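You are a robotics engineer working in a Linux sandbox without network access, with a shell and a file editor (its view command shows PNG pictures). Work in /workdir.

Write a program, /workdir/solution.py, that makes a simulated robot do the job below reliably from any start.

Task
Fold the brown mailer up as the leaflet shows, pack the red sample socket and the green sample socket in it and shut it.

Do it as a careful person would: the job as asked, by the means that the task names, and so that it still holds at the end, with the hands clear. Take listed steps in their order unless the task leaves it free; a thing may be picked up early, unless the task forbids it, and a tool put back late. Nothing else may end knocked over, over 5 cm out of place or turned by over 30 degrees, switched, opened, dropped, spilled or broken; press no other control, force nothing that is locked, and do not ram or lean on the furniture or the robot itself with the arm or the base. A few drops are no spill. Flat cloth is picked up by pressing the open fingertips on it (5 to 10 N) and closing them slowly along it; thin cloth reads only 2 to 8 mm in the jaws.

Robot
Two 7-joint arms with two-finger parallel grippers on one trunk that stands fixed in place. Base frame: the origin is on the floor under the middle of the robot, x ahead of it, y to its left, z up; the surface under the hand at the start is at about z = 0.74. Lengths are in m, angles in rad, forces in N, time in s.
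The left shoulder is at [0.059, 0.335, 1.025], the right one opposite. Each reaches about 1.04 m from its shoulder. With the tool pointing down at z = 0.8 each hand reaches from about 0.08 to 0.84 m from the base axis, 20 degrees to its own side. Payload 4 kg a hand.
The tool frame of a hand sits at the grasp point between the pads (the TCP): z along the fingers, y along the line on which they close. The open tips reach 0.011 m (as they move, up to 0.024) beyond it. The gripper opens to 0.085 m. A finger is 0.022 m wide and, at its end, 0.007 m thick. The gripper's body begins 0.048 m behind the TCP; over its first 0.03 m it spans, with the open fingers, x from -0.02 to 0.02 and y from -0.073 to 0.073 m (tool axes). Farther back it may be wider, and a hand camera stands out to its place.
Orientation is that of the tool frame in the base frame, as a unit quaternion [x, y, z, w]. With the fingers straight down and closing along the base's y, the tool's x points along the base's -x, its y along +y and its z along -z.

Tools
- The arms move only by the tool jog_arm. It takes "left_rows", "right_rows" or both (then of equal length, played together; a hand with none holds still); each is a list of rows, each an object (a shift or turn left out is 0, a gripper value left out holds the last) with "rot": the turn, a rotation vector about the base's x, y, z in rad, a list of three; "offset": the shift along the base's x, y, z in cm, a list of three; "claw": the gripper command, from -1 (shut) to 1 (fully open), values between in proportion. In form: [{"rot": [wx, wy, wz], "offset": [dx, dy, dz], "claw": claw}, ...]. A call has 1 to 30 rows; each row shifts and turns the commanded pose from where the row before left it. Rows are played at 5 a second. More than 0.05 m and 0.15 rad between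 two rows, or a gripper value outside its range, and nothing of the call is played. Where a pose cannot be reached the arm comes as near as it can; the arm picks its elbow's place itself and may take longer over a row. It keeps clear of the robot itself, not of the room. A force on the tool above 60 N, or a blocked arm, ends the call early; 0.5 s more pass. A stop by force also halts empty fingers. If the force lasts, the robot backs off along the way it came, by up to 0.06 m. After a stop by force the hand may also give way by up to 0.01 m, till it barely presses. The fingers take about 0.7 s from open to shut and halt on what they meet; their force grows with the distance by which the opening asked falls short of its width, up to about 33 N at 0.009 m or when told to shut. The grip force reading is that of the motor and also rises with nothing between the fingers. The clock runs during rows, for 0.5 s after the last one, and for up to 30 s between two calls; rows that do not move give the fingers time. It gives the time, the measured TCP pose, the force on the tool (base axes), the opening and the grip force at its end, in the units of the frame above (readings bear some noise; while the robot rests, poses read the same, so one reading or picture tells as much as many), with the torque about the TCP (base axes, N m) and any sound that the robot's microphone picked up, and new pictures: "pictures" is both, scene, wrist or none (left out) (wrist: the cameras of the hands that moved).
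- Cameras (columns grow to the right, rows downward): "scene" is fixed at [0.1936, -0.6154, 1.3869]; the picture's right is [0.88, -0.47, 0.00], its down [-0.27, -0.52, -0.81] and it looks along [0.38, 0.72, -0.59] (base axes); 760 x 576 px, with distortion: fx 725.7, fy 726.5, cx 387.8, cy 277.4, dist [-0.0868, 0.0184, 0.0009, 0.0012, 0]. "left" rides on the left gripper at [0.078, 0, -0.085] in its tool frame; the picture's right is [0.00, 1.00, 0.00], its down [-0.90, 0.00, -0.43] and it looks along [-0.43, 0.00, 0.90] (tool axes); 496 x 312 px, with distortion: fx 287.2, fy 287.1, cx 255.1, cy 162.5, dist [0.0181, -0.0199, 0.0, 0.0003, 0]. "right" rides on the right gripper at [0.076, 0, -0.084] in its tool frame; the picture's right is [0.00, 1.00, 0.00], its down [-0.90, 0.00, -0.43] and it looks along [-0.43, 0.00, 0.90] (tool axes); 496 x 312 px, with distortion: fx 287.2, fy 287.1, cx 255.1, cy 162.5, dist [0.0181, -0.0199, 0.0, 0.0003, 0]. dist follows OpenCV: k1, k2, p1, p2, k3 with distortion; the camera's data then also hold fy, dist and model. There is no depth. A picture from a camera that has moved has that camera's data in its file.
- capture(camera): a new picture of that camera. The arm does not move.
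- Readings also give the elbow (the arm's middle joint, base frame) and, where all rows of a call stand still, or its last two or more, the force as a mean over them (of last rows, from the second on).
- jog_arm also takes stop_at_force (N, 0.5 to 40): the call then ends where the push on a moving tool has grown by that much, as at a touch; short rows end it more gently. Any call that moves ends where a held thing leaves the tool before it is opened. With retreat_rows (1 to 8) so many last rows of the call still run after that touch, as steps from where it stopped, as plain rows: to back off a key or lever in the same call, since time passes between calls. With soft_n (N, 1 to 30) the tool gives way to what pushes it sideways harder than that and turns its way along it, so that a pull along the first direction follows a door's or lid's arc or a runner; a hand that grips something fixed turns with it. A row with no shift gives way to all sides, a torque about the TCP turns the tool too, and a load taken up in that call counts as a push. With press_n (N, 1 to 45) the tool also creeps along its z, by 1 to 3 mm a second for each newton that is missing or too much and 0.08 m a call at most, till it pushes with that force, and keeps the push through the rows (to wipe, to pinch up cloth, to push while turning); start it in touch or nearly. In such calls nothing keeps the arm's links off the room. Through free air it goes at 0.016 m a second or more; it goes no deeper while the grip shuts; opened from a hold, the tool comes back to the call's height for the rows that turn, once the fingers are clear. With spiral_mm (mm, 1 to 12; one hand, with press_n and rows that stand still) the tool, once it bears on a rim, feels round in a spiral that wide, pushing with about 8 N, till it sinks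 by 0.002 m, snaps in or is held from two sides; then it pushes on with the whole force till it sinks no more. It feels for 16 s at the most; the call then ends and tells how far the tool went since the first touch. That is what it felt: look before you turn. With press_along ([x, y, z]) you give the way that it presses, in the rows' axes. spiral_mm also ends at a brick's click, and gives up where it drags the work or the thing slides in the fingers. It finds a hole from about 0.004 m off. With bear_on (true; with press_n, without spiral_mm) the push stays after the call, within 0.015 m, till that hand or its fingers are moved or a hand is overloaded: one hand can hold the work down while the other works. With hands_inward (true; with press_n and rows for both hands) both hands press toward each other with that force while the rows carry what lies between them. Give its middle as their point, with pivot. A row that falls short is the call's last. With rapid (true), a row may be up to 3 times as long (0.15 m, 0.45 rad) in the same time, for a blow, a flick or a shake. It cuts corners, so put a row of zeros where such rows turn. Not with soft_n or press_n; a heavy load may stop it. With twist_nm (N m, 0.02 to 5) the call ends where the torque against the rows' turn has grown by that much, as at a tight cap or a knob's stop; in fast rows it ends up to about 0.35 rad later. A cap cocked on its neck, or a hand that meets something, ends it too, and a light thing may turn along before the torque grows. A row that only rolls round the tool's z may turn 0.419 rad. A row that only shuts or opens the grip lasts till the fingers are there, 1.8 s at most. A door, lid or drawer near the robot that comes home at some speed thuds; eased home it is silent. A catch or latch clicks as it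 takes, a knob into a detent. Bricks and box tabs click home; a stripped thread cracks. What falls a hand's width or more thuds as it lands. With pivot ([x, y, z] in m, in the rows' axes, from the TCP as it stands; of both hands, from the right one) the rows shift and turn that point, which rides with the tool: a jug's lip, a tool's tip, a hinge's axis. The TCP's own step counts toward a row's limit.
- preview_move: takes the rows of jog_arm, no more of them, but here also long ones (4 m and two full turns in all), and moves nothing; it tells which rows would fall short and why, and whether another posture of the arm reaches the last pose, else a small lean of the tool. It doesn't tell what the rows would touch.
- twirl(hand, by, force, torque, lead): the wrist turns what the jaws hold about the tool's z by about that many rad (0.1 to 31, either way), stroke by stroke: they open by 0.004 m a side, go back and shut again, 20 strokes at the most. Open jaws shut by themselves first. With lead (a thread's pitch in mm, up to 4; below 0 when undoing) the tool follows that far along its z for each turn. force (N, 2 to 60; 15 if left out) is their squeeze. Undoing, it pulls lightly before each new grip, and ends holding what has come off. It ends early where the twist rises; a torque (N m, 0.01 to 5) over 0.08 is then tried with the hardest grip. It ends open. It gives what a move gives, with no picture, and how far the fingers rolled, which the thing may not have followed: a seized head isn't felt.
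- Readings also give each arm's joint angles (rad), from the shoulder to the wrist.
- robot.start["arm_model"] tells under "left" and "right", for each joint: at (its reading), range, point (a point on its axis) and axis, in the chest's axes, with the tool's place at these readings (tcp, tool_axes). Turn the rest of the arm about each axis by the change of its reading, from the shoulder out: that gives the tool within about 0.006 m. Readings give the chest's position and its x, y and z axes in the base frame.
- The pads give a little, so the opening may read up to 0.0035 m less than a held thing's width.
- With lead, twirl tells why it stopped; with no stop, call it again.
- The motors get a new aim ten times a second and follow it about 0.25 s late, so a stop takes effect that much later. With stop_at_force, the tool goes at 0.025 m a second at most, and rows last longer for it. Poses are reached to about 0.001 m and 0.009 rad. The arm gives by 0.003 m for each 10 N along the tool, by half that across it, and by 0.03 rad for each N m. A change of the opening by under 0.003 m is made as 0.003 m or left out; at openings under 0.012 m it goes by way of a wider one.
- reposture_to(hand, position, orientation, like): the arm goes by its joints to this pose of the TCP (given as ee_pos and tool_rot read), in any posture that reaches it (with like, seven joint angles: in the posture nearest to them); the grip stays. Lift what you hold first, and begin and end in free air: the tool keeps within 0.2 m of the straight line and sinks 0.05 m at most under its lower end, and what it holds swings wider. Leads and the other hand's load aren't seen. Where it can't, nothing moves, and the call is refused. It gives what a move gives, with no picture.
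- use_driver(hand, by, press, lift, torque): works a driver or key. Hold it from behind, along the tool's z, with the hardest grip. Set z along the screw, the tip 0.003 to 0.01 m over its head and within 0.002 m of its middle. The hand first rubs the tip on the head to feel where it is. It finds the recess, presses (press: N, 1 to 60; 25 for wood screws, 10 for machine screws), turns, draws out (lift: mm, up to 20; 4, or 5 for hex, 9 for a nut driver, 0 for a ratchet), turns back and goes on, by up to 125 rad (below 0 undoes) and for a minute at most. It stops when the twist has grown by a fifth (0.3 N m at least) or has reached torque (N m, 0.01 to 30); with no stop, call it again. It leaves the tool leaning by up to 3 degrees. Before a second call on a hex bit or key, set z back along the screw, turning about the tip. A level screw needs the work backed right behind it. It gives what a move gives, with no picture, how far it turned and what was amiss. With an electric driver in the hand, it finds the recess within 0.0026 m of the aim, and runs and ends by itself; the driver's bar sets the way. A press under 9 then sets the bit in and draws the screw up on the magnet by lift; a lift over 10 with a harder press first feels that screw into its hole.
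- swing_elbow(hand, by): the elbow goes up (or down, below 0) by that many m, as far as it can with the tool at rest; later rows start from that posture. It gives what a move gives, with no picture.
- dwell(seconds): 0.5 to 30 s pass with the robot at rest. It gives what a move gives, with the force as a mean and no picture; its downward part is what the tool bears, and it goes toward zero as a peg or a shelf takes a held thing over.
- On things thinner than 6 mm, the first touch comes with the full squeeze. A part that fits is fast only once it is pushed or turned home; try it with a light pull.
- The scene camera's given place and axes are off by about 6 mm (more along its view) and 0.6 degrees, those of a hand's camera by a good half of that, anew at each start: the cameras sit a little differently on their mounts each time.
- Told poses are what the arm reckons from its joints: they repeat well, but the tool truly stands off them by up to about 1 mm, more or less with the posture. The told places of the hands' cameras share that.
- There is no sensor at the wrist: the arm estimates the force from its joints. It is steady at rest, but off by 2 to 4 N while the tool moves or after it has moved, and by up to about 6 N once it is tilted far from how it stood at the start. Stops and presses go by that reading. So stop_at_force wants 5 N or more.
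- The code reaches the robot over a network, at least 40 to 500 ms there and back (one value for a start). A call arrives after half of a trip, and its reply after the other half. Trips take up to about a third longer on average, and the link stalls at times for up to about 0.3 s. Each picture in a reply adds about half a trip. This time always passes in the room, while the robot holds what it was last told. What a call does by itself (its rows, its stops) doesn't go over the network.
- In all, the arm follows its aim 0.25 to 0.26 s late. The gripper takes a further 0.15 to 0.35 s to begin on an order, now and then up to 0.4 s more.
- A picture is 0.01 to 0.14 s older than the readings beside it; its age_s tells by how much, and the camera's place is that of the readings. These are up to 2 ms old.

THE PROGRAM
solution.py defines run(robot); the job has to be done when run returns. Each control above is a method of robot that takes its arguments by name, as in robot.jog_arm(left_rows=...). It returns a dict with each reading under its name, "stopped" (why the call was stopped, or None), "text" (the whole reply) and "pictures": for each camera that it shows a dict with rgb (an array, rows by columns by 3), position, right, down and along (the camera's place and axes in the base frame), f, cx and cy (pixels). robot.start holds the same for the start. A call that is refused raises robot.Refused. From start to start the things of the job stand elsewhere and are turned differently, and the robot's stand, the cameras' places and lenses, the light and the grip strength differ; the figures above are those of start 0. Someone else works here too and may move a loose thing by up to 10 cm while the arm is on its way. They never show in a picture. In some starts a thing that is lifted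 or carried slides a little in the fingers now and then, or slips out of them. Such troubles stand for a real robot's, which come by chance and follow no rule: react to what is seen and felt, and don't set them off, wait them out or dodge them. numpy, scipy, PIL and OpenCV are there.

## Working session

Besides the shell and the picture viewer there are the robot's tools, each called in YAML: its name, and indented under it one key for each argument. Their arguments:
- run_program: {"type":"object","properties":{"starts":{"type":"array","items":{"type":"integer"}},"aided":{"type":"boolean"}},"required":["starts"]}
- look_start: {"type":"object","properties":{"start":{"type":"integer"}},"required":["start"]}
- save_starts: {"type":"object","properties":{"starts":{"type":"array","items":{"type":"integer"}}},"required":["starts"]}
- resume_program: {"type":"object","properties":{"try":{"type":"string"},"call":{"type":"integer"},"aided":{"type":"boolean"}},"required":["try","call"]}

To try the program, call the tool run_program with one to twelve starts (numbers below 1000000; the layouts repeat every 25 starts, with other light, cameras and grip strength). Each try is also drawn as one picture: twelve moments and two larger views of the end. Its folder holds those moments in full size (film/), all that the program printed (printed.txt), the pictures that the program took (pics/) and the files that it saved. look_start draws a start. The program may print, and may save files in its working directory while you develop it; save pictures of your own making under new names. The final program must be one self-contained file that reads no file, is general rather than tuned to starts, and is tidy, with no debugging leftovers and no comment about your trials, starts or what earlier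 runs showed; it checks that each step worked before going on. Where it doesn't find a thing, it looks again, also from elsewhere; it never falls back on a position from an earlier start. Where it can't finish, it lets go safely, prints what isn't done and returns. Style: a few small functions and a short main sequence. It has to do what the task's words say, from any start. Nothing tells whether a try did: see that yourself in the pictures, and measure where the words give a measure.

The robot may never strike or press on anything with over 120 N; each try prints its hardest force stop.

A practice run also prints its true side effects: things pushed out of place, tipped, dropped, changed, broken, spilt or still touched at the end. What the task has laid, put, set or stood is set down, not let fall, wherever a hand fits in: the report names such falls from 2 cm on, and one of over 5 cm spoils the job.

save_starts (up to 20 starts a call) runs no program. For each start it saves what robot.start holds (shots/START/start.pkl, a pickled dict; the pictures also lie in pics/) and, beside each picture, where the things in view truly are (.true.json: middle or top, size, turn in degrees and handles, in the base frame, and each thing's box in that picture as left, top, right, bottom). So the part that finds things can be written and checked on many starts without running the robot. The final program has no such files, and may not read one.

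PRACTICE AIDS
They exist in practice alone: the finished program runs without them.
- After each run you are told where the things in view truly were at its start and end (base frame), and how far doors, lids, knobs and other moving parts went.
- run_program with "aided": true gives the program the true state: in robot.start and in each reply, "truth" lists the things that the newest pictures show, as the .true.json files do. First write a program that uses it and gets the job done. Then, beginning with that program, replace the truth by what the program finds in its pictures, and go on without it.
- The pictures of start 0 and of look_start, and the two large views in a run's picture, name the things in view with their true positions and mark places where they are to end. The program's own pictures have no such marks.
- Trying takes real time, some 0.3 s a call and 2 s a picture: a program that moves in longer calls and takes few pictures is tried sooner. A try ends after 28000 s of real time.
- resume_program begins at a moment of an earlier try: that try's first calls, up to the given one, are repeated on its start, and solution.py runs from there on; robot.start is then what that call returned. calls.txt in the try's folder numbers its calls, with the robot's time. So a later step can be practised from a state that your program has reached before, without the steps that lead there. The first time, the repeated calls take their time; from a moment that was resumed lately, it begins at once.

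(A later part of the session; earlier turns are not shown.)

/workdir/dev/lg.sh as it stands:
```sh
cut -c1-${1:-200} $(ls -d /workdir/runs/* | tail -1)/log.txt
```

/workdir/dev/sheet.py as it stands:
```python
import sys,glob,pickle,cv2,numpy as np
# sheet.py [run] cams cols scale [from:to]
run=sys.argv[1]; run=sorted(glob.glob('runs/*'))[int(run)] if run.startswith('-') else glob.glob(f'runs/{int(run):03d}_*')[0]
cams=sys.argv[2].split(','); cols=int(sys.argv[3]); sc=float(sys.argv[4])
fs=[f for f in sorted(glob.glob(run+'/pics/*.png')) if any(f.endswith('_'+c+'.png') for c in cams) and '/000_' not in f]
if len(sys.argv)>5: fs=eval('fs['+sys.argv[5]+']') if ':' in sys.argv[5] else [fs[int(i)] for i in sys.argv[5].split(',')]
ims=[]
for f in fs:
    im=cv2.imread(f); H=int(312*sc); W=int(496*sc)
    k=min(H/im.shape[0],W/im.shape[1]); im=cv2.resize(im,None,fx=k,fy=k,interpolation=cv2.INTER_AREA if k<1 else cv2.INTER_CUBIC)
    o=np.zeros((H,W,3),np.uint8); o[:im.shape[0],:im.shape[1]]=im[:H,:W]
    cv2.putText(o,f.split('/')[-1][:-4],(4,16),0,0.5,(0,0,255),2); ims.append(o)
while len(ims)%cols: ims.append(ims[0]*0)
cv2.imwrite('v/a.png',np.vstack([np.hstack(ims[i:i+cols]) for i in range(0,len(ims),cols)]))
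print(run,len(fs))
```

```bash
cd /workdir; dev/lg.sh 220 | tail -n +28; python3 dev/sheet.py -1 scene,left,right 3 0.9 1:
```

```text
#32 _side_wa t=224 l(-4,137,119) F(0,1,1) j35,126 M(1,-0,1|1,0) Louter=41 
#33 _side_wa t=226 l(-4,106,139) F(0,1,1) j33,122 M(1,-0,1|1,0) Linner=15 Louter=60 Lwalltop=7 
#34 _side_wa t=228 l(-4,71,150) F(0,1,-0) j30,118 M(1,-0,1|1,0) Louter=77 
#35 wait t=230 M(1,-0,1|1,0) 
#36 _side_wa t=233 l(-4,199,164) F(1,1,1) j50,133 M(1,-0,1|1,0) Linner=9 Lwalltop=1 
#38 side_wal t=236 l(-11,119,90) F(1,1,2) j30,122 M(1,-0,1|1,0) Lbe=88 Lfe=88 Linner=12 Louter=86 Lwalltop=5 
#39 side_wal t=239 l(-11,72,58) F(-0,-0,3) j21,105 M(1,-0,1|1,0) Lbe=101 Lfe=100 Linner=28 Louter=92 Lwalltop=62 
#40 wait t=241 M(1,1,1|1,0) 
#41 side_wal t=242 l(-11,75,68) F(0,0,2) j18,112 M(1,1,1|1,0) Lbe=90 Lfe=89 Linner=19 Louter=89 Lwalltop=53 
#42 e_walls t=245 r(1,91,99) F(1,-0,1) j43,-128 M(1,-0,1|1,0) 
#43 e_walls t=246 r(4,91,69) F(1,1,12) j38,-128 o87.6 M(1,-0,1|1,0) front=83 
#44 e_walls t=248 r(3,90,66) F(1,-1,11) j38,-129 M(1,-0,1|1,0) front=92 Rbe=88 Rfe=88 
#47 _side_wa t=249 l(-10,71,58) F(-1,-1,2) j21,104 M(1,-0,1|1,0) Linner=24 Lwalltop=67 
#48 _side_wa t=251 l(-11,77,50) F(1,-0,3) j22,105 M(1,-0,1|1,0) Linner=28 Lwalltop=84 
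#49 _side_wa t=252 l(-11,80,41) F(1,-1,2) j28,100 M(1,-0,1|1,0) Linner=41 Lwalltop=94 
#50 _side_wa t=253 l(-11,83,28) F(-1,0,3) j34,96 M(1,-0,1|1,0) Linner=58 Lwalltop=98 
#51 _side_wa t=254 l(-10,84,24) F(-2,-2,14) j39,94 o23.9 M(1,1,1|1,0) Linner=64 
#52 _side_wa t=255 l(-10,84,23) F(-4,-4,18) j43,93 o23.9 M(1,1,1|1,0) 
#53 _side_wa t=256 l(-10,84,23) F(-2,-9,18) j44,93 o23.9 M(1,1,1|1,0) 
#54 wait t=257 M(1,1,1|1,0) Linner=67 Lwalltop=96 
#55 _side_wa t=258 l(-29,88,21) F(6,0,14) j56,105 o18.1 M(-9,2,1|5,0) Linner=96 Lwalltop=75 Rbe=79 Router=36 
#56 _side_wa t=259 l(-30,88,14) F(3,0,13) j55,105 o16.8 M(-9,2,1|5,0) Linner=101 Lwalltop=72 
#58  t=262 l(-31,89,6) F(3,-1,5) j55,105 M(-8,2,1|5,0) front=89 Linner=108 Lwalltop=69 
#58 _side_wa t=262 l(-31,89,6) F(3,-1,5) j55,105 M(-8,2,1|5,0) 
#59 _side_wa t=262 l(-31,89,5) F(2,1,12) j55,105 M(-8,2,1|5,0) 
#60 _side_wa t=264 l(-31,91,5) F(2,1,10) j55,105 o11.1 M(-9,2,1|5,0) Linner=110 
#61 wait t=265 M(-9,2,1|4,0) 
#62 _side_wa t=270 l(-6,208,150) F(0,-1,-2) j61,121 M(-9,2,1|4,0) back=82 Lwalltop=74 
#65 le> t=279 r(-5,210,158) F(0,-1,-1) j58,124 M(-4,0,1|7,0) Linner=105 Rfe=85 
#67 wall t=282 l(-6,89,23) F(1,-0,-0) j45,86 o9.7 M(-0,-1,2|0,0) 
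#68 side_wal t=286 r(-10,119,89) F(1,2,0) j27,149 M(-1,-1,2|0,0) Rbe=88 Rfe=88 Rinner=22 Router=82 Rwalltop=8 
#69 side_wal t=288 r(-9,72,57) F(1,-0,2) j21,137 M(-1,-2,1|0,0) Rinner=39 Router=90 Rwalltop=56 
#70 wait t=291 M(-1,-2,2|0,0) 
#71 side_wal t=292 r(-10,76,67) F(-1,-0,2) j19,144 M(-1,-1,2|0,0) Rinner=29 Router=88 Rwalltop=47 
#72 _side_wa t=293 r(-10,72,57) F(1,-1,2) j21,136 M(-1,-2,2|0,0) Rbe=90 Rinner=35 Router=90 Rwalltop=58 
#73 _side_wa t=295 r(-10,78,49) F(1,-1,2) j21,136 M(-1,-2,2|0,0) front=87 Rinner=38 Router=86 Rwalltop=76 
#74 _side_wa t=296 r(-9,81,40) F(-1,1,2) j24,130 M(-0,-1,2|0,0) Rinner=54 Rwalltop=85 
#75 _side_wa t=298 r(-10,83,28) F(0,-1,1) j29,123 M(-0,-2,2|0,0) Rinner=71 Router=89 
#76 _side_wa t=299 r(-9,85,19) F(-2,-1,5) j33,119 M(-0,-1,2|0,0) Rinner=83 
#77 _side_wa t=300 r(-9,88,17) F(-1,0,9) j36,118 o16.0 M(-0,-1,1|0,0) Rinner=100 Rwalltop=73 
#78 _side_wa t=301 r(-9,91,17) F(0,-2,7) j38,117 o9.2 M(-0,-1,2|0,0) Rinner=109 Rwalltop=71 
#79 wait t=303 M(-0,-1,2|0,0) 
#80 _side_wa t=305 r(-33,89,15) F(2,-1,-0) j52,127 M(-1,-1,2|0,0) 
#81 _side_wa t=306 r(-33,89,7) F(2,-2,0) j51,127 M(-1,-2,2|0,0) 
#82 _side_wa t=306 r(-32,89,5) F(1,-0,8) j50,126 M(-1,-1,1|0,0) 
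#83 _side_wa t=307 r(-32,89,5) F(1,1,15) j50,126 M(-1,-1,1|0,0) 
#84 _side_wa t=308 r(-31,91,5) F(-0,-1,15) j51,126 o9.7 M(-1,-1,2|0,0) 
#85 wait t=310 M(-1,-1,2|0,0) 
#86 _side_wa t=314 r(-5,210,148) F(0,-1,1) j55,141 M(-1,-2,2|0,0) Rinner=102 Rwalltop=78 
#87 le> t=316 l(-6,209,151) F(1,-2,-0) j57,114 M(-1,-1,1|0,0) 
runs/027_start0 9
```

View /workdir/v/a.png

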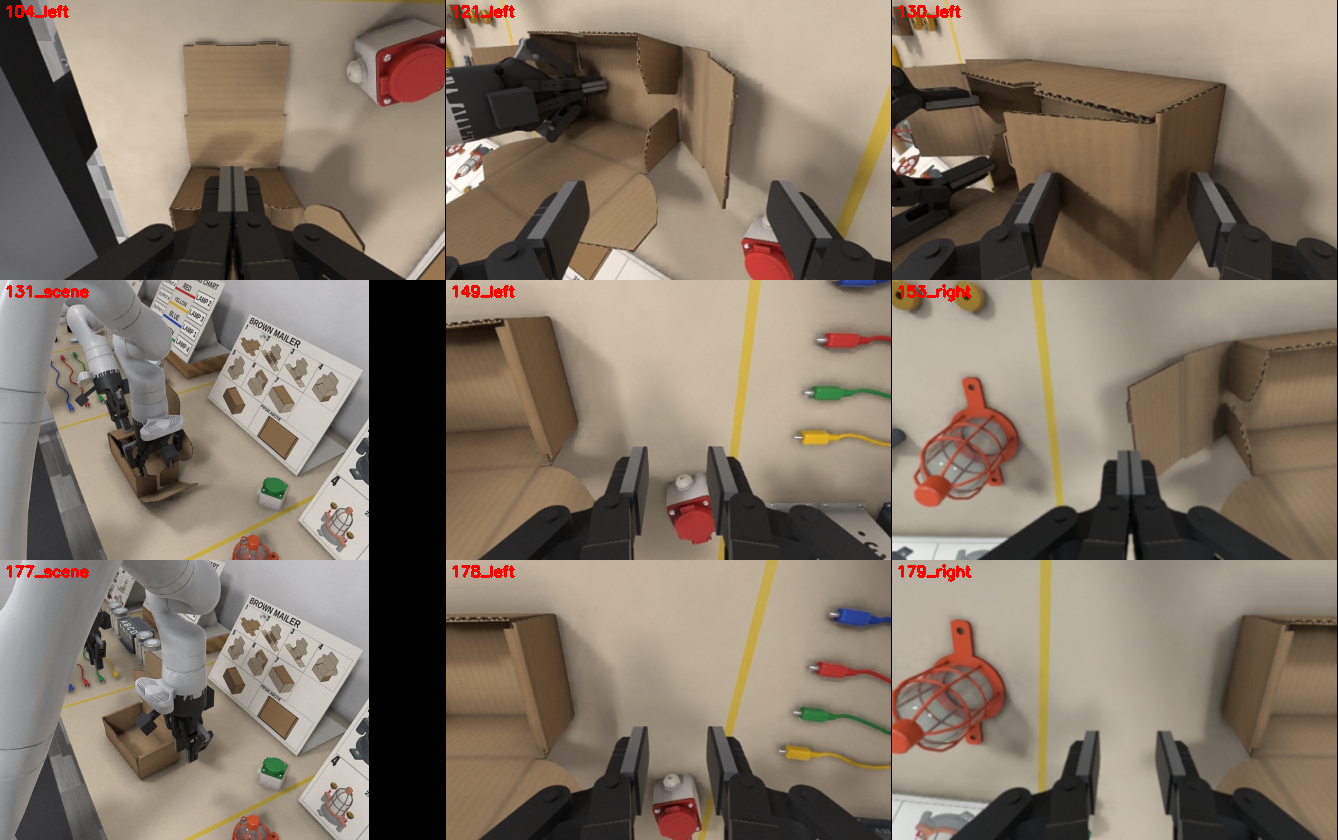

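```bash
cd /workdir
tail -3 runs/027_start0/calls.txt; cat runs/027_start0/printed.txt | head; python3 - <<'E'
import pickle
K=pickle.load(open('runs/027_start0/keep.pkl','rb'))
for n,st,o,y in K[-3:]:
    print(n,list(st.keys()) if n==K[-1][0] else '')
    print([(t['name'].replace('brown mailer','')[:22],t.get('now')) for t in st['truth']])
print(K[-1][1]['text'])
E
```

```text
139 316.5 s capture
140 316.6 s capture
141 316.7 s capture
88 
[('', None), ('red sample socket', None), (' inside', None), ('green sample socket', None), (' right lid wing', -1.2), (' left lid wing', 0.3), (' right wall top', 77.8), (' left wall top', 75.3), (' right outer wall', 89.7), (' left outer wall', 89.7), (' right inner wall', 101.5), (' right front ear', 89.5), (' right back ear', 89.5), (' left inner wall', 103.9), (' left front ear', 89.5), (' left back ear', 89.5)]
89 
[('', None), ('red sample socket', None), (' inside', None), ('green sample socket', None), (' right lid wing', -1.2), (' left lid wing', 0.3), (' right wall top', 77.8), (' left wall top', 75.3), (' right outer wall', 89.7), (' left outer wall', 89.7), (' right inner wall', 101.5), (' right front ear', 89.5), (' right back ear', 89.5), (' left inner wall', 103.9), (' left front ear', 89.5), (' left back ear', 89.5)]
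90 ['stopped', 'text', 'clock', 'left_ee_pos', 'left_tool_rot', 'left_ft_force', 'left_moment', 'left_opening', 'left_gripper_force', 'left_joint angles', 'left_elbow', 'right_ee_pos', 'right_tool_rot', 'right_ft_force', 'right_moment', 'right_opening', 'right_gripper_force', 'right_joint angles', 'right_elbow', 'chest position', 'chest axes', 'taken', 'truth', 'pictures', 'arm_model', "left joints allow a turn about the tool's z of", "right joints allow a turn about the tool's z of", 'left_mean force', 'right_mean force', 'stopped in row 1 (left hand)']
[('', None), ('red sample socket', None), (' inside', None), ('green sample socket', None), (' right lid wing', -1.2), (' left lid wing', 0.3), (' right wall top', 77.8), (' left wall top', 75.3), (' right outer wall', 89.7), (' left outer wall', 89.7), (' right inner wall', 101.5), (' right front ear', 89.5), (' right back ear', 89.5), (' left inner wall', 103.9), (' left front ear', 89.5), (' left back ear', 89.5)]
taken
```

View /workdir/runs/027_start0/film.png

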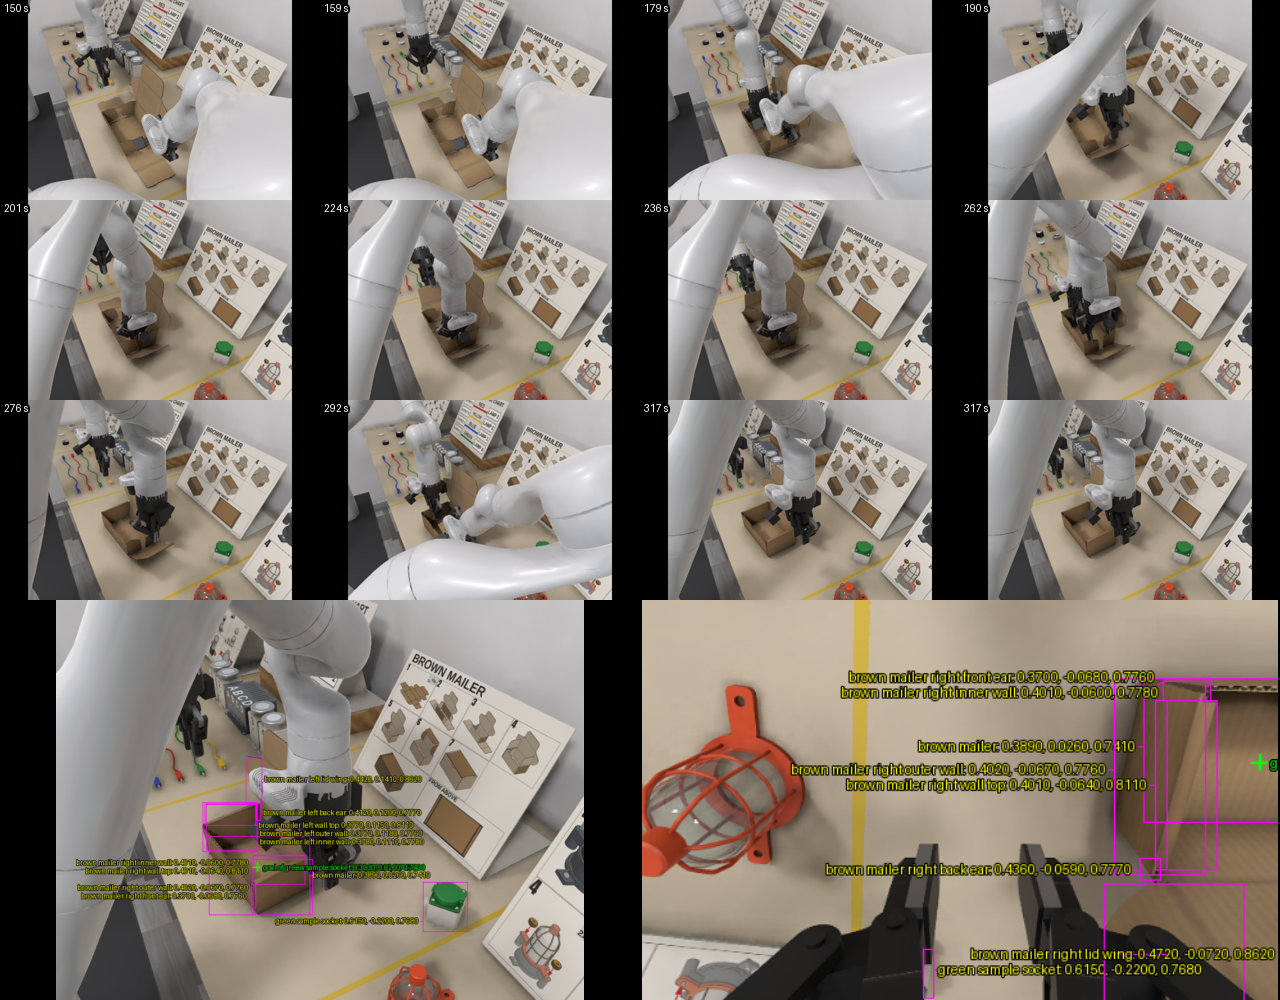

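```bash
cd /workdir
python3 - <<'E'
import json,glob
for f in glob.glob('shots/0/pics/*.true.json')[:3]:
    d=json.load(open(f))
    L=d if isinstance(d,list) else d.get('things',d)
    for t in L:
        if 'socket' in t['name']: print(f[-20:],t)
import pickle
K=pickle.load(open('runs/027_start0/keep.pkl','rb'))
st=K[-1][1]
for k in st:
    if 'allow' in k: print(k,st[k])
import cv2,numpy as np,glob
a=cv2.imread('runs/027_start0/pics/104_left.png')[0:170,340:496]
b=cv2.imread('runs/027_start0/pics/149_left.png')[190:312,220:332]
cv2.imwrite('v/a.png',np.hstack([cv2.resize(a,(550,600),interpolation=cv2.INTER_CUBIC),cv2.resize(b,(550,600),interpolation=cv2.INTER_CUBIC)]))
E
```

```text
/000_scene.true.json {'name': 'red sample socket', 'centre': [0.523, 0.255, 0.768], 'size': [0.05, 0.064, 0.056], 'yaw': -69.0, 'tilt': 0, 'foot_top_z': [0.74, 0.796], 'box': [294, 226, 339, 278]}
/000_scene.true.json {'name': 'green sample socket', 'centre': [0.615, -0.22, 0.768], 'size': [0.05, 0.064, 0.056], 'yaw': -145.0, 'tilt': 0, 'foot_top_z': [0.74, 0.796], 'box': [528, 406, 592, 477]}
/000_scene.true.json {'name': 'socket lid', 'centre': [0.526, 0.257, 0.794], 'handles': [[0.505, 0.249, 0.794]], 'moves': 'turns', 'axis': [-0.35, 0.94, 0.0], 'pivot': [0.549, 0.266, 0.793], 'now': -0.0, 'shut_open': [0.0, 115.0], 'box': [299, 227, 332, 248]}
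/000_right.true.json {'name': 'red sample socket', 'centre': [0.523, 0.255, 0.768], 'size': [0.05, 0.064, 0.056], 'yaw': -69.0, 'tilt': 0, 'foot_top_z': [0.74, 0.796], 'box': [497, 129, 517, 174]}
/000_right.true.json {'name': 'green sample socket', 'centre': [0.615, -0.22, 0.768], 'size': [0.05, 0.064, 0.056], 'yaw': -145.0, 'tilt': 0, 'foot_top_z': [0.74, 0.796], 'box': [186, 178, 232, 227]}
/000_right.true.json {'name': 'socket lid', 'centre': [0.526, 0.257, 0.794], 'handles': [[0.505, 0.249, 0.794]], 'moves': 'turns', 'axis': [-0.35, 0.94, 0.0], 'pivot': [0.549, 0.266, 0.793], 'now': -0.0, 'shut_open': [0.0, 115.0]}
s/000_left.true.json {'name': 'red sample socket', 'centre': [0.523, 0.255, 0.768], 'size': [0.05, 0.064, 0.056], 'yaw': -69.0, 'tilt': 0, 'foot_top_z': [0.74, 0.796], 'box': [247, 94, 298, 155]}
s/000_left.true.json {'name': 'green sample socket', 'centre': [0.615, -0.22, 0.768], 'size': [0.05, 0.064, 0.056], 'yaw': -145.0, 'tilt': 0, 'foot_top_z': [0.74, 0.796]}
s/000_left.true.json {'name': 'socket lid', 'centre': [0.526, 0.257, 0.794], 'handles': [[0.505, 0.249, 0.794]], 'moves': 'turns', 'axis': [-0.35, 0.94, 0.0], 'pivot': [0.549, 0.266, 0.793], 'now': -0.0, 'shut_open': [0.0, 115.0], 'box': [254, 109, 292, 153]}
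left joints allow a turn about the tool's z of [1.92, -5.76]
right joints allow a turn about the tool's z of [6.283, -1.396]
```

View /workdir/v/a.png

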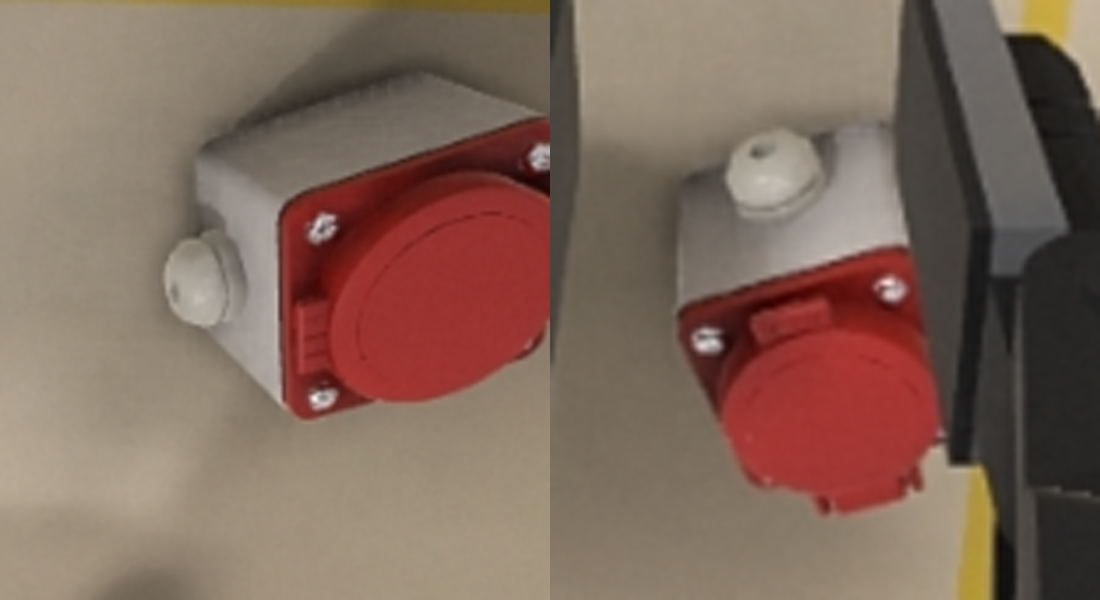

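```bash
cd /workdir && cat dev/core.py && cat dev/steps.py
```

```text
import cv2
import numpy as np
from scipy.optimize import least_squares
from scipy.spatial.transform import Rotation

LEFT, RIGHT = 1, -1
NAME = {LEFT: "left", RIGHT: "right"}
FIELDS = ("x", "y", "z", "turn", "lean_x", "lean_y", "gap")
OPEN = 85.0
SHOULDER = np.array([59.0, 335.0, 1025.0])


class Failed(Exception):
    """A step did not work."""


def sin(degrees):
    return np.sin(np.radians(degrees))


def cos(degrees):
    return np.cos(np.radians(degrees))


def spin(degrees):
    return Rotation.from_euler("z", degrees, degrees=True)


def attitude(turn, lean_x, lean_y):
    """Fingers down, the camera's side turned from x, the wrist leaning toward x and y."""
    lean = Rotation.from_rotvec([-lean_y, lean_x, 0], degrees=True)
    return lean * spin(turn) * Rotation.from_quat([1, 0, 0, 0])


def finger_length(gap):
    """How far the fingertips stand beyond the TCP at this opening."""
    return np.sqrt(57.5 ** 2 - (gap / 2 - 5.5) ** 2) - 33


def at(x=None, y=None, z=None, turn=None, lean_x=None, lean_y=None, gap=None, step=45):
    """A waypoint of the fingertips; what is left out stays. step is mm a row."""
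    return np.array([x, y, z, turn, lean_x, lean_y, gap, step], float)


def against(point, normal, turn, lean_x, lean_y, gap=0, step=12):
    """The waypoint at which the fingertips' corner touches a face at this point."""
    axes = attitude(turn, lean_x, lean_y).as_matrix()[:, :2]
    facing = np.asarray(normal, float) @ axes
    tip = point + axes @ (np.clip(3 * facing, -1, 1) * [11, gap / 2 + 6.6])
    return at(*tip, turn, lean_x, lean_y, gap, step)


class Hands:
    """Moves both hands in the mailer's frame, with y counted toward each hand's own side."""

    def __init__(self, robot):
        self.robot = robot
        self.state = dict(robot.start)
        self.origin = np.array([400.0, 0.0, 740.0])
        self.yaw = 0.0
        self.heard = ""
        self.gap = {side: self.opening(side) for side in NAME}
        self.aim = {side: self.measured(side) for side in NAME}
        self.heading = {side: -side * np.degrees(self.state[NAME[side] + "_joint angles"][6]) for side in NAME}

    def measured(self, side):
        return (np.array(self.state[NAME[side] + "_ee_pos"]) * 1000,
                Rotation.from_quat(self.state[NAME[side] + "_tool_rot"]))

    def opening(self, side):
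        return self.state[NAME[side] + "_opening"] * 1000

    def force(self, side):
        return spin(-self.yaw).apply(self.state[NAME[side] + "_ft_force"]) * [1, side, 1]

    def to_base(self, side, pose):
        x, y, z, turn, lean_x, lean_y, gap = pose
        tool = spin(self.yaw) * attitude(side * turn, lean_x, side * lean_y)
        tip = self.origin + spin(self.yaw).apply([x, side * y, z])
        return tip - tool.apply([0, 0, finger_length(gap)]), tool

    def from_base(self, side, tcp, tool, gap):
        x, y, z = spin(-self.yaw).apply(tcp + tool.apply([0, 0, finger_length(gap)]) - self.origin)
        tool = spin(-self.yaw) * tool
        up = tool.apply([0, 0, -1])
        lean_x, lean_y = np.degrees(up[:2] / np.sinc(np.arccos(np.clip(up[2], -1, 1)) / np.pi))
        turn = (attitude(0, lean_x, lean_y).inv() * tool).as_rotvec(degrees=True)[2]
        last = self.heading[side] - self.yaw
        turn = last + (-turn - last + 180) % 360 - 180
        return np.array([x, side * y, z, side * turn, lean_x, side * lean_y, gap])

    def tip(self, side):
        return self.from_base(side, *self.measured(side), self.opening(side))

    def within_reach(self, side, pose):
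        """Leans the hand as far as it takes to keep the wrist at a distance that the arm can span."""
        pose = pose.copy()
        for _ in range(40):
            tcp, tool = self.to_base(side, pose)
            arm = tcp - tool.apply([0, 0, 310]) - SHOULDER * [1, side, 1]
            span = np.linalg.norm(arm)
            if 265 < span < 715:
                break
            outward = spin(-self.yaw).apply(arm)[:2] * [1, side] / np.linalg.norm(arm[:2])
            pose[4:6] += outward * np.sign(500 - span)
        return pose

    def rows(self, side, path):
        pose = self.from_base(side, *self.aim[side], self.gap[side])
        tcp, tool = self.aim[side]
        rows = []
        for waypoint in path:
            goal = self.within_reach(side, np.where(np.isnan(waypoint[:7]), pose, waypoint[:7]))
            change = goal - pose
            swing = np.linalg.norm(change[4:6]) + abs(change[3])
            count = int(np.ceil(max(np.linalg.norm(change[:3]) / waypoint[7], swing / 8.3, abs(change[6]) / 20, 1)))
            for i in range(1, count + 1):
                next_tcp, next_tool = self.to_base(side, pose + change * i / count)
                rows.append({"offset": list((next_tcp - tcp) / 10),
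                             "rot": list((next_tool * tool.inv()).as_rotvec()),
                             "claw": float(np.clip((pose[6] + change[6] * i / count) / OPEN * 2 - 1, -1, 1))})
                tcp, tool = next_tcp, next_tool
            pose = goal
        self.aim[side], self.gap[side] = (tcp, tool), pose[6]
        self.heading[side] = side * pose[3] + self.yaw
        return rows

    def note(self, reply):
        self.state.update(reply)
        self.heard += reply["text"]

    def move(self, paths, carry_on=True, **options):
        """Plays each hand's waypoints together; tells why the move stopped early, if it did."""
        rows = {side: self.rows(side, path) for side, path in paths.items()}
        count = max(map(len, rows.values()))
        for first in range(0, count, 30):
            batch = {NAME[side] + "_rows": (own + [{}] * count)[first:min(first + 30, count)]
                     for side, own in rows.items()}
            self.note(self.robot.jog_arm(**batch, **options))
            if "out of reach" in self.state["text"]:
                self.settle(*paths)
                raise Failed("a hand cannot reach its place")
            if self.state["stopped"]:
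                self.settle(*NAME)
                if "left the tool" in self.state["stopped"] and carry_on:
                    return self.move({side: path[-1:] for side, path in paths.items()}, **options)
                return self.state["stopped"]
        return None

    def settle(self, *sides):
        """Takes the measured pose of hands that are free as their aim."""
        for side in sides:
            self.aim[side] = self.measured(side)

    def wait(self, seconds):
        self.note(self.robot.dwell(seconds=seconds))


# ---------------------------------------------------------------- folding

X, Y, Z = np.eye(3)
HALF_X, HALF_Y = 54.0, 93.3


class Crease:
    """A panel that points along `flat` from a point on its crease and folds toward `toward`."""

    def __init__(self, point, flat, toward):
        self.point, self.flat, self.toward = np.array(point, float), flat, toward

    def along(self, angle):
        return self.flat * cos(angle) + self.toward * sin(angle)

    def face(self, angle, reach, turn, lean_x, lean_y, gap=0, step=14):
        """The fingertips against the panel's outside."""
        normal = self.along(angle - 90)
        return against(self.point + reach * self.along(angle) + 1.5 * normal, normal, turn, lean_x, lean_y, gap, step)

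    def edge(self, angle, reach, squeeze, turn, under=2.0, lean_x=0, lean_y=0, step=14):
        """The fingers' side against the panel's cut edge, their tips by `under` below it."""
        corner = self.point + reach * self.along(angle) - squeeze * self.along(angle / 2) - under * Z
        return against(corner, self.flat, turn, lean_x, lean_y, step=step)


def between(angle, table):
    """Reads the rows {angle: values} of a table at any angle."""
    return [np.interp(angle, list(table), column) for column in zip(*table.values())]


def press_on(x, y, turn, lean_x, lean_y, gap, depth=12, top=3.0):
    """Waypoints that set the fingertips on a level face and press on it."""
    touch = against(np.array([x, y, top]), Z, turn, lean_x, lean_y, gap)
    return [at(touch[0], touch[1], touch[2] + 100, turn, lean_x, lean_y, gap),
            at(z=touch[2] + 8), at(z=touch[2] - depth, step=8)]


def above(waypoint, height=110):
    return [at(*waypoint[:2], waypoint[2] + height, *waypoint[3:7]), at(z=waypoint[2] + 10)]


def pry_up(hands, side, crease, reach, angle, turn, squeeze=9, slack=0):
    """Drags a flat panel up by its cut edge and lets it spring back to a slant."""
    hands.move({side: [at(z=-6, step=6), at(*crease.edge(0, reach, squeeze, turn)[:2], -6, step=5)]})
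    hands.move({side: [crease.edge(a, reach, squeeze + slack * a / angle, turn, step=step)
                       for a, step in ((3, 2), (8, 4), (angle / 2, 7), (angle, 9))]})
    hands.move({side: [crease.edge(angle * 0.6, reach, -3, turn), crease.edge(angle * 0.25, reach, -10, turn),
                       crease.edge(0, reach, -10, turn, under=0)]})


def fold_front_wall(hands, side):
    wall = Crease((-HALF_X, 20, 1.5), -X, Z)
    hands.move({side: above(wall.edge(0, 78, 0, -180)), -side: press_on(20, 0, 0, 38, 0, OPEN, 13)})
    pry_up(hands, side, wall, 69, 42, -180)
    hands.move({side: [wall.face(6, 80, -180, -18, 0), wall.face(8, 64, -180, -18, 0)]
                + [wall.face(a, 57, -180, -30, 0) for a in range(20, 141, 15)]})
    hands.wait(5)
    hands.move({side: [wall.face(a, 57, -180, -30, 0) for a in (110, 80)] + [at(-90, z=100)]})
    hands.move({-side: [at(z=30, step=10), at(z=110)]})


def fold_back_wall(hands, side):
    """`side` lifts by the root of its wing, the other hand holds."""
    wall = Crease((HALF_X, 106, 1.5), X, Z)

    def wing(angle, squeeze=None):
        tight, under, lean_y = between(angle, {0: (6, 3, 0), 8: (6, 8, 0), 25: (4, 9, 15), 45: (2, 11, 28), 65: (0, 16, 30), 95: (0, 20, 30)})
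        return wall.edge(angle, 160, tight if squeeze is None else squeeze, -160, under, 0, lean_y)

    hands.move({side: [at(120, 130, 150)], -side: [at(-70, 100, 150)]})
    hands.move({side: above(wall.edge(0, 171, 0, -160)), -side: press_on(-10, -10, -180, -10, 0, OPEN, 15)})
    pry_up(hands, side, wall, 160, 30, -160, 8)
    hands.move({side: [wing(a) for a in (0, 3, 8, 16, 25, 35, 45, 55, 70, 83, 95)]})
    hands.wait(2)
    hands.move({side: [wing(70), wing(55), wing(40, -8)]})
    top = Crease((HALF_X, 10, 1.5), X, Z)
    hands.move({side: [at(225, 130, 200), at(255, 10, 200, lean_y=10)],
                -side: [at(z=30, step=10), at(-20, z=100), at(0, 200)] + press_on(0, 200, -90, 0, 27, 60)})
    hands.move({side: [top.edge(a, 236, 0, -160, 20, 0, 10) for a in (42, 55, 70, 90)]
                + [top.face(a, 218, -160, 0, 10, step=25) for a in np.linspace(105, 149, 4)]})
    hands.wait(5)
    hands.move({side: [top.face(a, 218, -160, 0, 10, step=25) for a in (130, 110, 92, 72)] + [at(130, 200, 240)]})
    hands.move({-side: [at(z=30, step=10), at(z=110)]})


def hold_floor(hands, side):
    """Presses on the floor between the raised walls, which the hand's sides keep from falling inward."""
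    hands.move({side: [at(-5, 210, 150), at(turn=90, lean_x=0, lean_y=0, gap=0)]})
    hands.move({side: press_on(-3, 46, 90, 0, 11, 0, 13)})


def let_floor_go(hands, side):
    hands.move({side: [at(z=15, step=10), at(z=100), at(-5, 210, 150)]})


def fold_ears(hands, side):
    back, front = Crease((58, 90, 0), Y, -X), Crease((-55, 90, 0), Y, X)

    def push(ear, angle, table):
        height, lean_x, lean_y = between(angle, table)
        return ear.face(angle, 41, -180, lean_x, lean_y) + np.r_[0, 0, height, np.zeros(5)]

    rear = {0: (45, -8, 42), 55: (44, -10, 42), 100: (16, -10, 38), 145: (14, -16, 35)}
    fore = {0: (38, 5, 10), 55: (38, 5, 30), 100: (14, 6, 38), 145: (11, 10, 38)}
    hands.move({side: [at(-5, 210, 150), at(turn=-180, gap=0), at(84, 185, 150, -180, 3, 42)]})
    hands.move({side: [at(z=85), at(84, 134, 46), at(48, 134, 45, lean_x=-8, step=10)]})
    hands.move({side: [push(back, a, rear) for a in np.linspace(45, 146, 8)]})
    hands.wait(5)
    hands.move({side: [push(back, a, rear) for a in (120, 95, 70)] + [at(y=165, z=40)]})
    hands.move({side: [at(-85, 165, 40, lean_x=5, lean_y=10), at(-85, 124, 38)]})
    hands.move({side: [push(front, a, fore) for a in np.linspace(0, 146, 10)]})
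    hands.wait(5)
    hands.move({side: [push(front, a, fore) for a in (120, 95, 70)] + [at(y=150, z=40), at(-5, 210, 150)]})


def finger(which, y, z, lean_y, gap, step=12, x=-10, lean_x=0):
    """The waypoint that puts the gripping edge of the outer (1) or inner (-1) fingertip at y, z across the side wall."""
    return at(x, y - which * gap / 2 * cos(lean_y), z + which * gap / 2 * sin(lean_y), -180, lean_x, lean_y, gap, step)


def raise_side_wall(hands, side):
    """Drags the side flap up by its cut edge, first its end alone, and lets it spring back to a slant."""
    def edge(hinge, angle, squeeze, under, lean_y=6, step=14):
        reach = 236.5 - hinge - squeeze
        return finger(1, hinge + reach * cos(angle) - under * sin(lean_y), 1.5 + reach * sin(angle) - under * cos(lean_y), lean_y, OPEN, step, -3)

    hands.move({side: [at(-5, 210, 150), at(turn=-180, gap=OPEN)] + above(edge(168, 0, -9, 0))})
    hands.move({side: [edge(168, 0, -9, 6.5, step=6), edge(168, 0, 5, 6.5, step=5)]})
    hands.move({side: [edge(168, 6, 6, 2, step=2), edge(168, 20, 6, 2, step=4), edge(168, 42, 5, 2, step=6)]})
    hands.move({side: [edge(168, 25, -4, 2), edge(168, 10, -10, 2), edge(168, 0, -10, 0)]})
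    for r in ((0, 4, 1, 6, 5), (10, 5, 14, 10, 5), (22, 4, 20, 22, 8), (35, 3, 22, 35), (50, 2, 22, 40), (65, 2, 22, 40), (80, 2, 22, 40)):
        hands.move({side: [edge(HALF_Y, *r)]})
    hands.wait(2)
    hands.move({side: [edge(HALF_Y, 65, 0, 22, 40), edge(HALF_Y, 50, 0, 22, 40), edge(HALF_Y, 35, -15, 10, 35), at(y=200, z=165)]})


def roll_side_wall(hands, side):
    """One finger rolls the inner wall over while the other keeps the outer wall upright."""
    hands.move({side: [finger(-1, 220, 165, 30, 10, 40), finger(-1, 215, 85, 30, 10, 30), finger(-1, 150, 105, 40, 40, 20), finger(-1, 95, 112, 40, 64, 20)]})
    hands.move({side: [finger(-1, 68, 106, 40, 64, 8), finger(-1, 49, 89, 40, 64, 8), finger(1, 97, 44, 30, 58, 8)]})
    hands.wait(2)
    hands.move({side: [finger(1, 100, 48, 40, 64, 8)]})


def square_walls(hands, side):
    """Pulls the front and back walls upright by the tops of their ears."""
    hands.move({side: [at(z=15, step=10), at(z=100), at(0, 92, 100, 90, 0, 0, OPEN)]})
    hands.move({side: [at(z=76), at(z=63, step=5)]})
    hands.move({side: [at(z=62, gap=76), at(z=61, gap=68), at(z=60, gap=60), at()]})


def latch_side_wall(hands, side):
    for row in ((97, 44, 30, 58), (97, 40, 28, 44), (97, 36, 20, 34), (97, 26, 12, 28), (96, 18, 6, 20), (95, 16, 2, 13), (94, 16, 0, 4)):
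        hands.move({side: [finger(1, *row, step=8)]})
    hands.wait(1)
    if "click" not in hands.heard:
        for row in ((96, 16, 0, 14), (96, 9, 0, 14), (96, 3, 0, 14), (96, 0, 0, 14), (94, 0, 0, 4)):
            hands.move({side: [finger(1, *row, step=8, x=-33, lean_x=13)]})
        hands.wait(1)
    hands.heard = ""
    hands.move({side: [at(gap=max(30, hands.opening(side) + 10)), at(), at(z=100), at(-5, 210, 150, lean_x=0)]})


def hold_wall(hands, side):
    hands.move({side: [at(-5, 90, 110, -180, 0, 0, 30), at(z=22), at(gap=0), at(), at()]})
```

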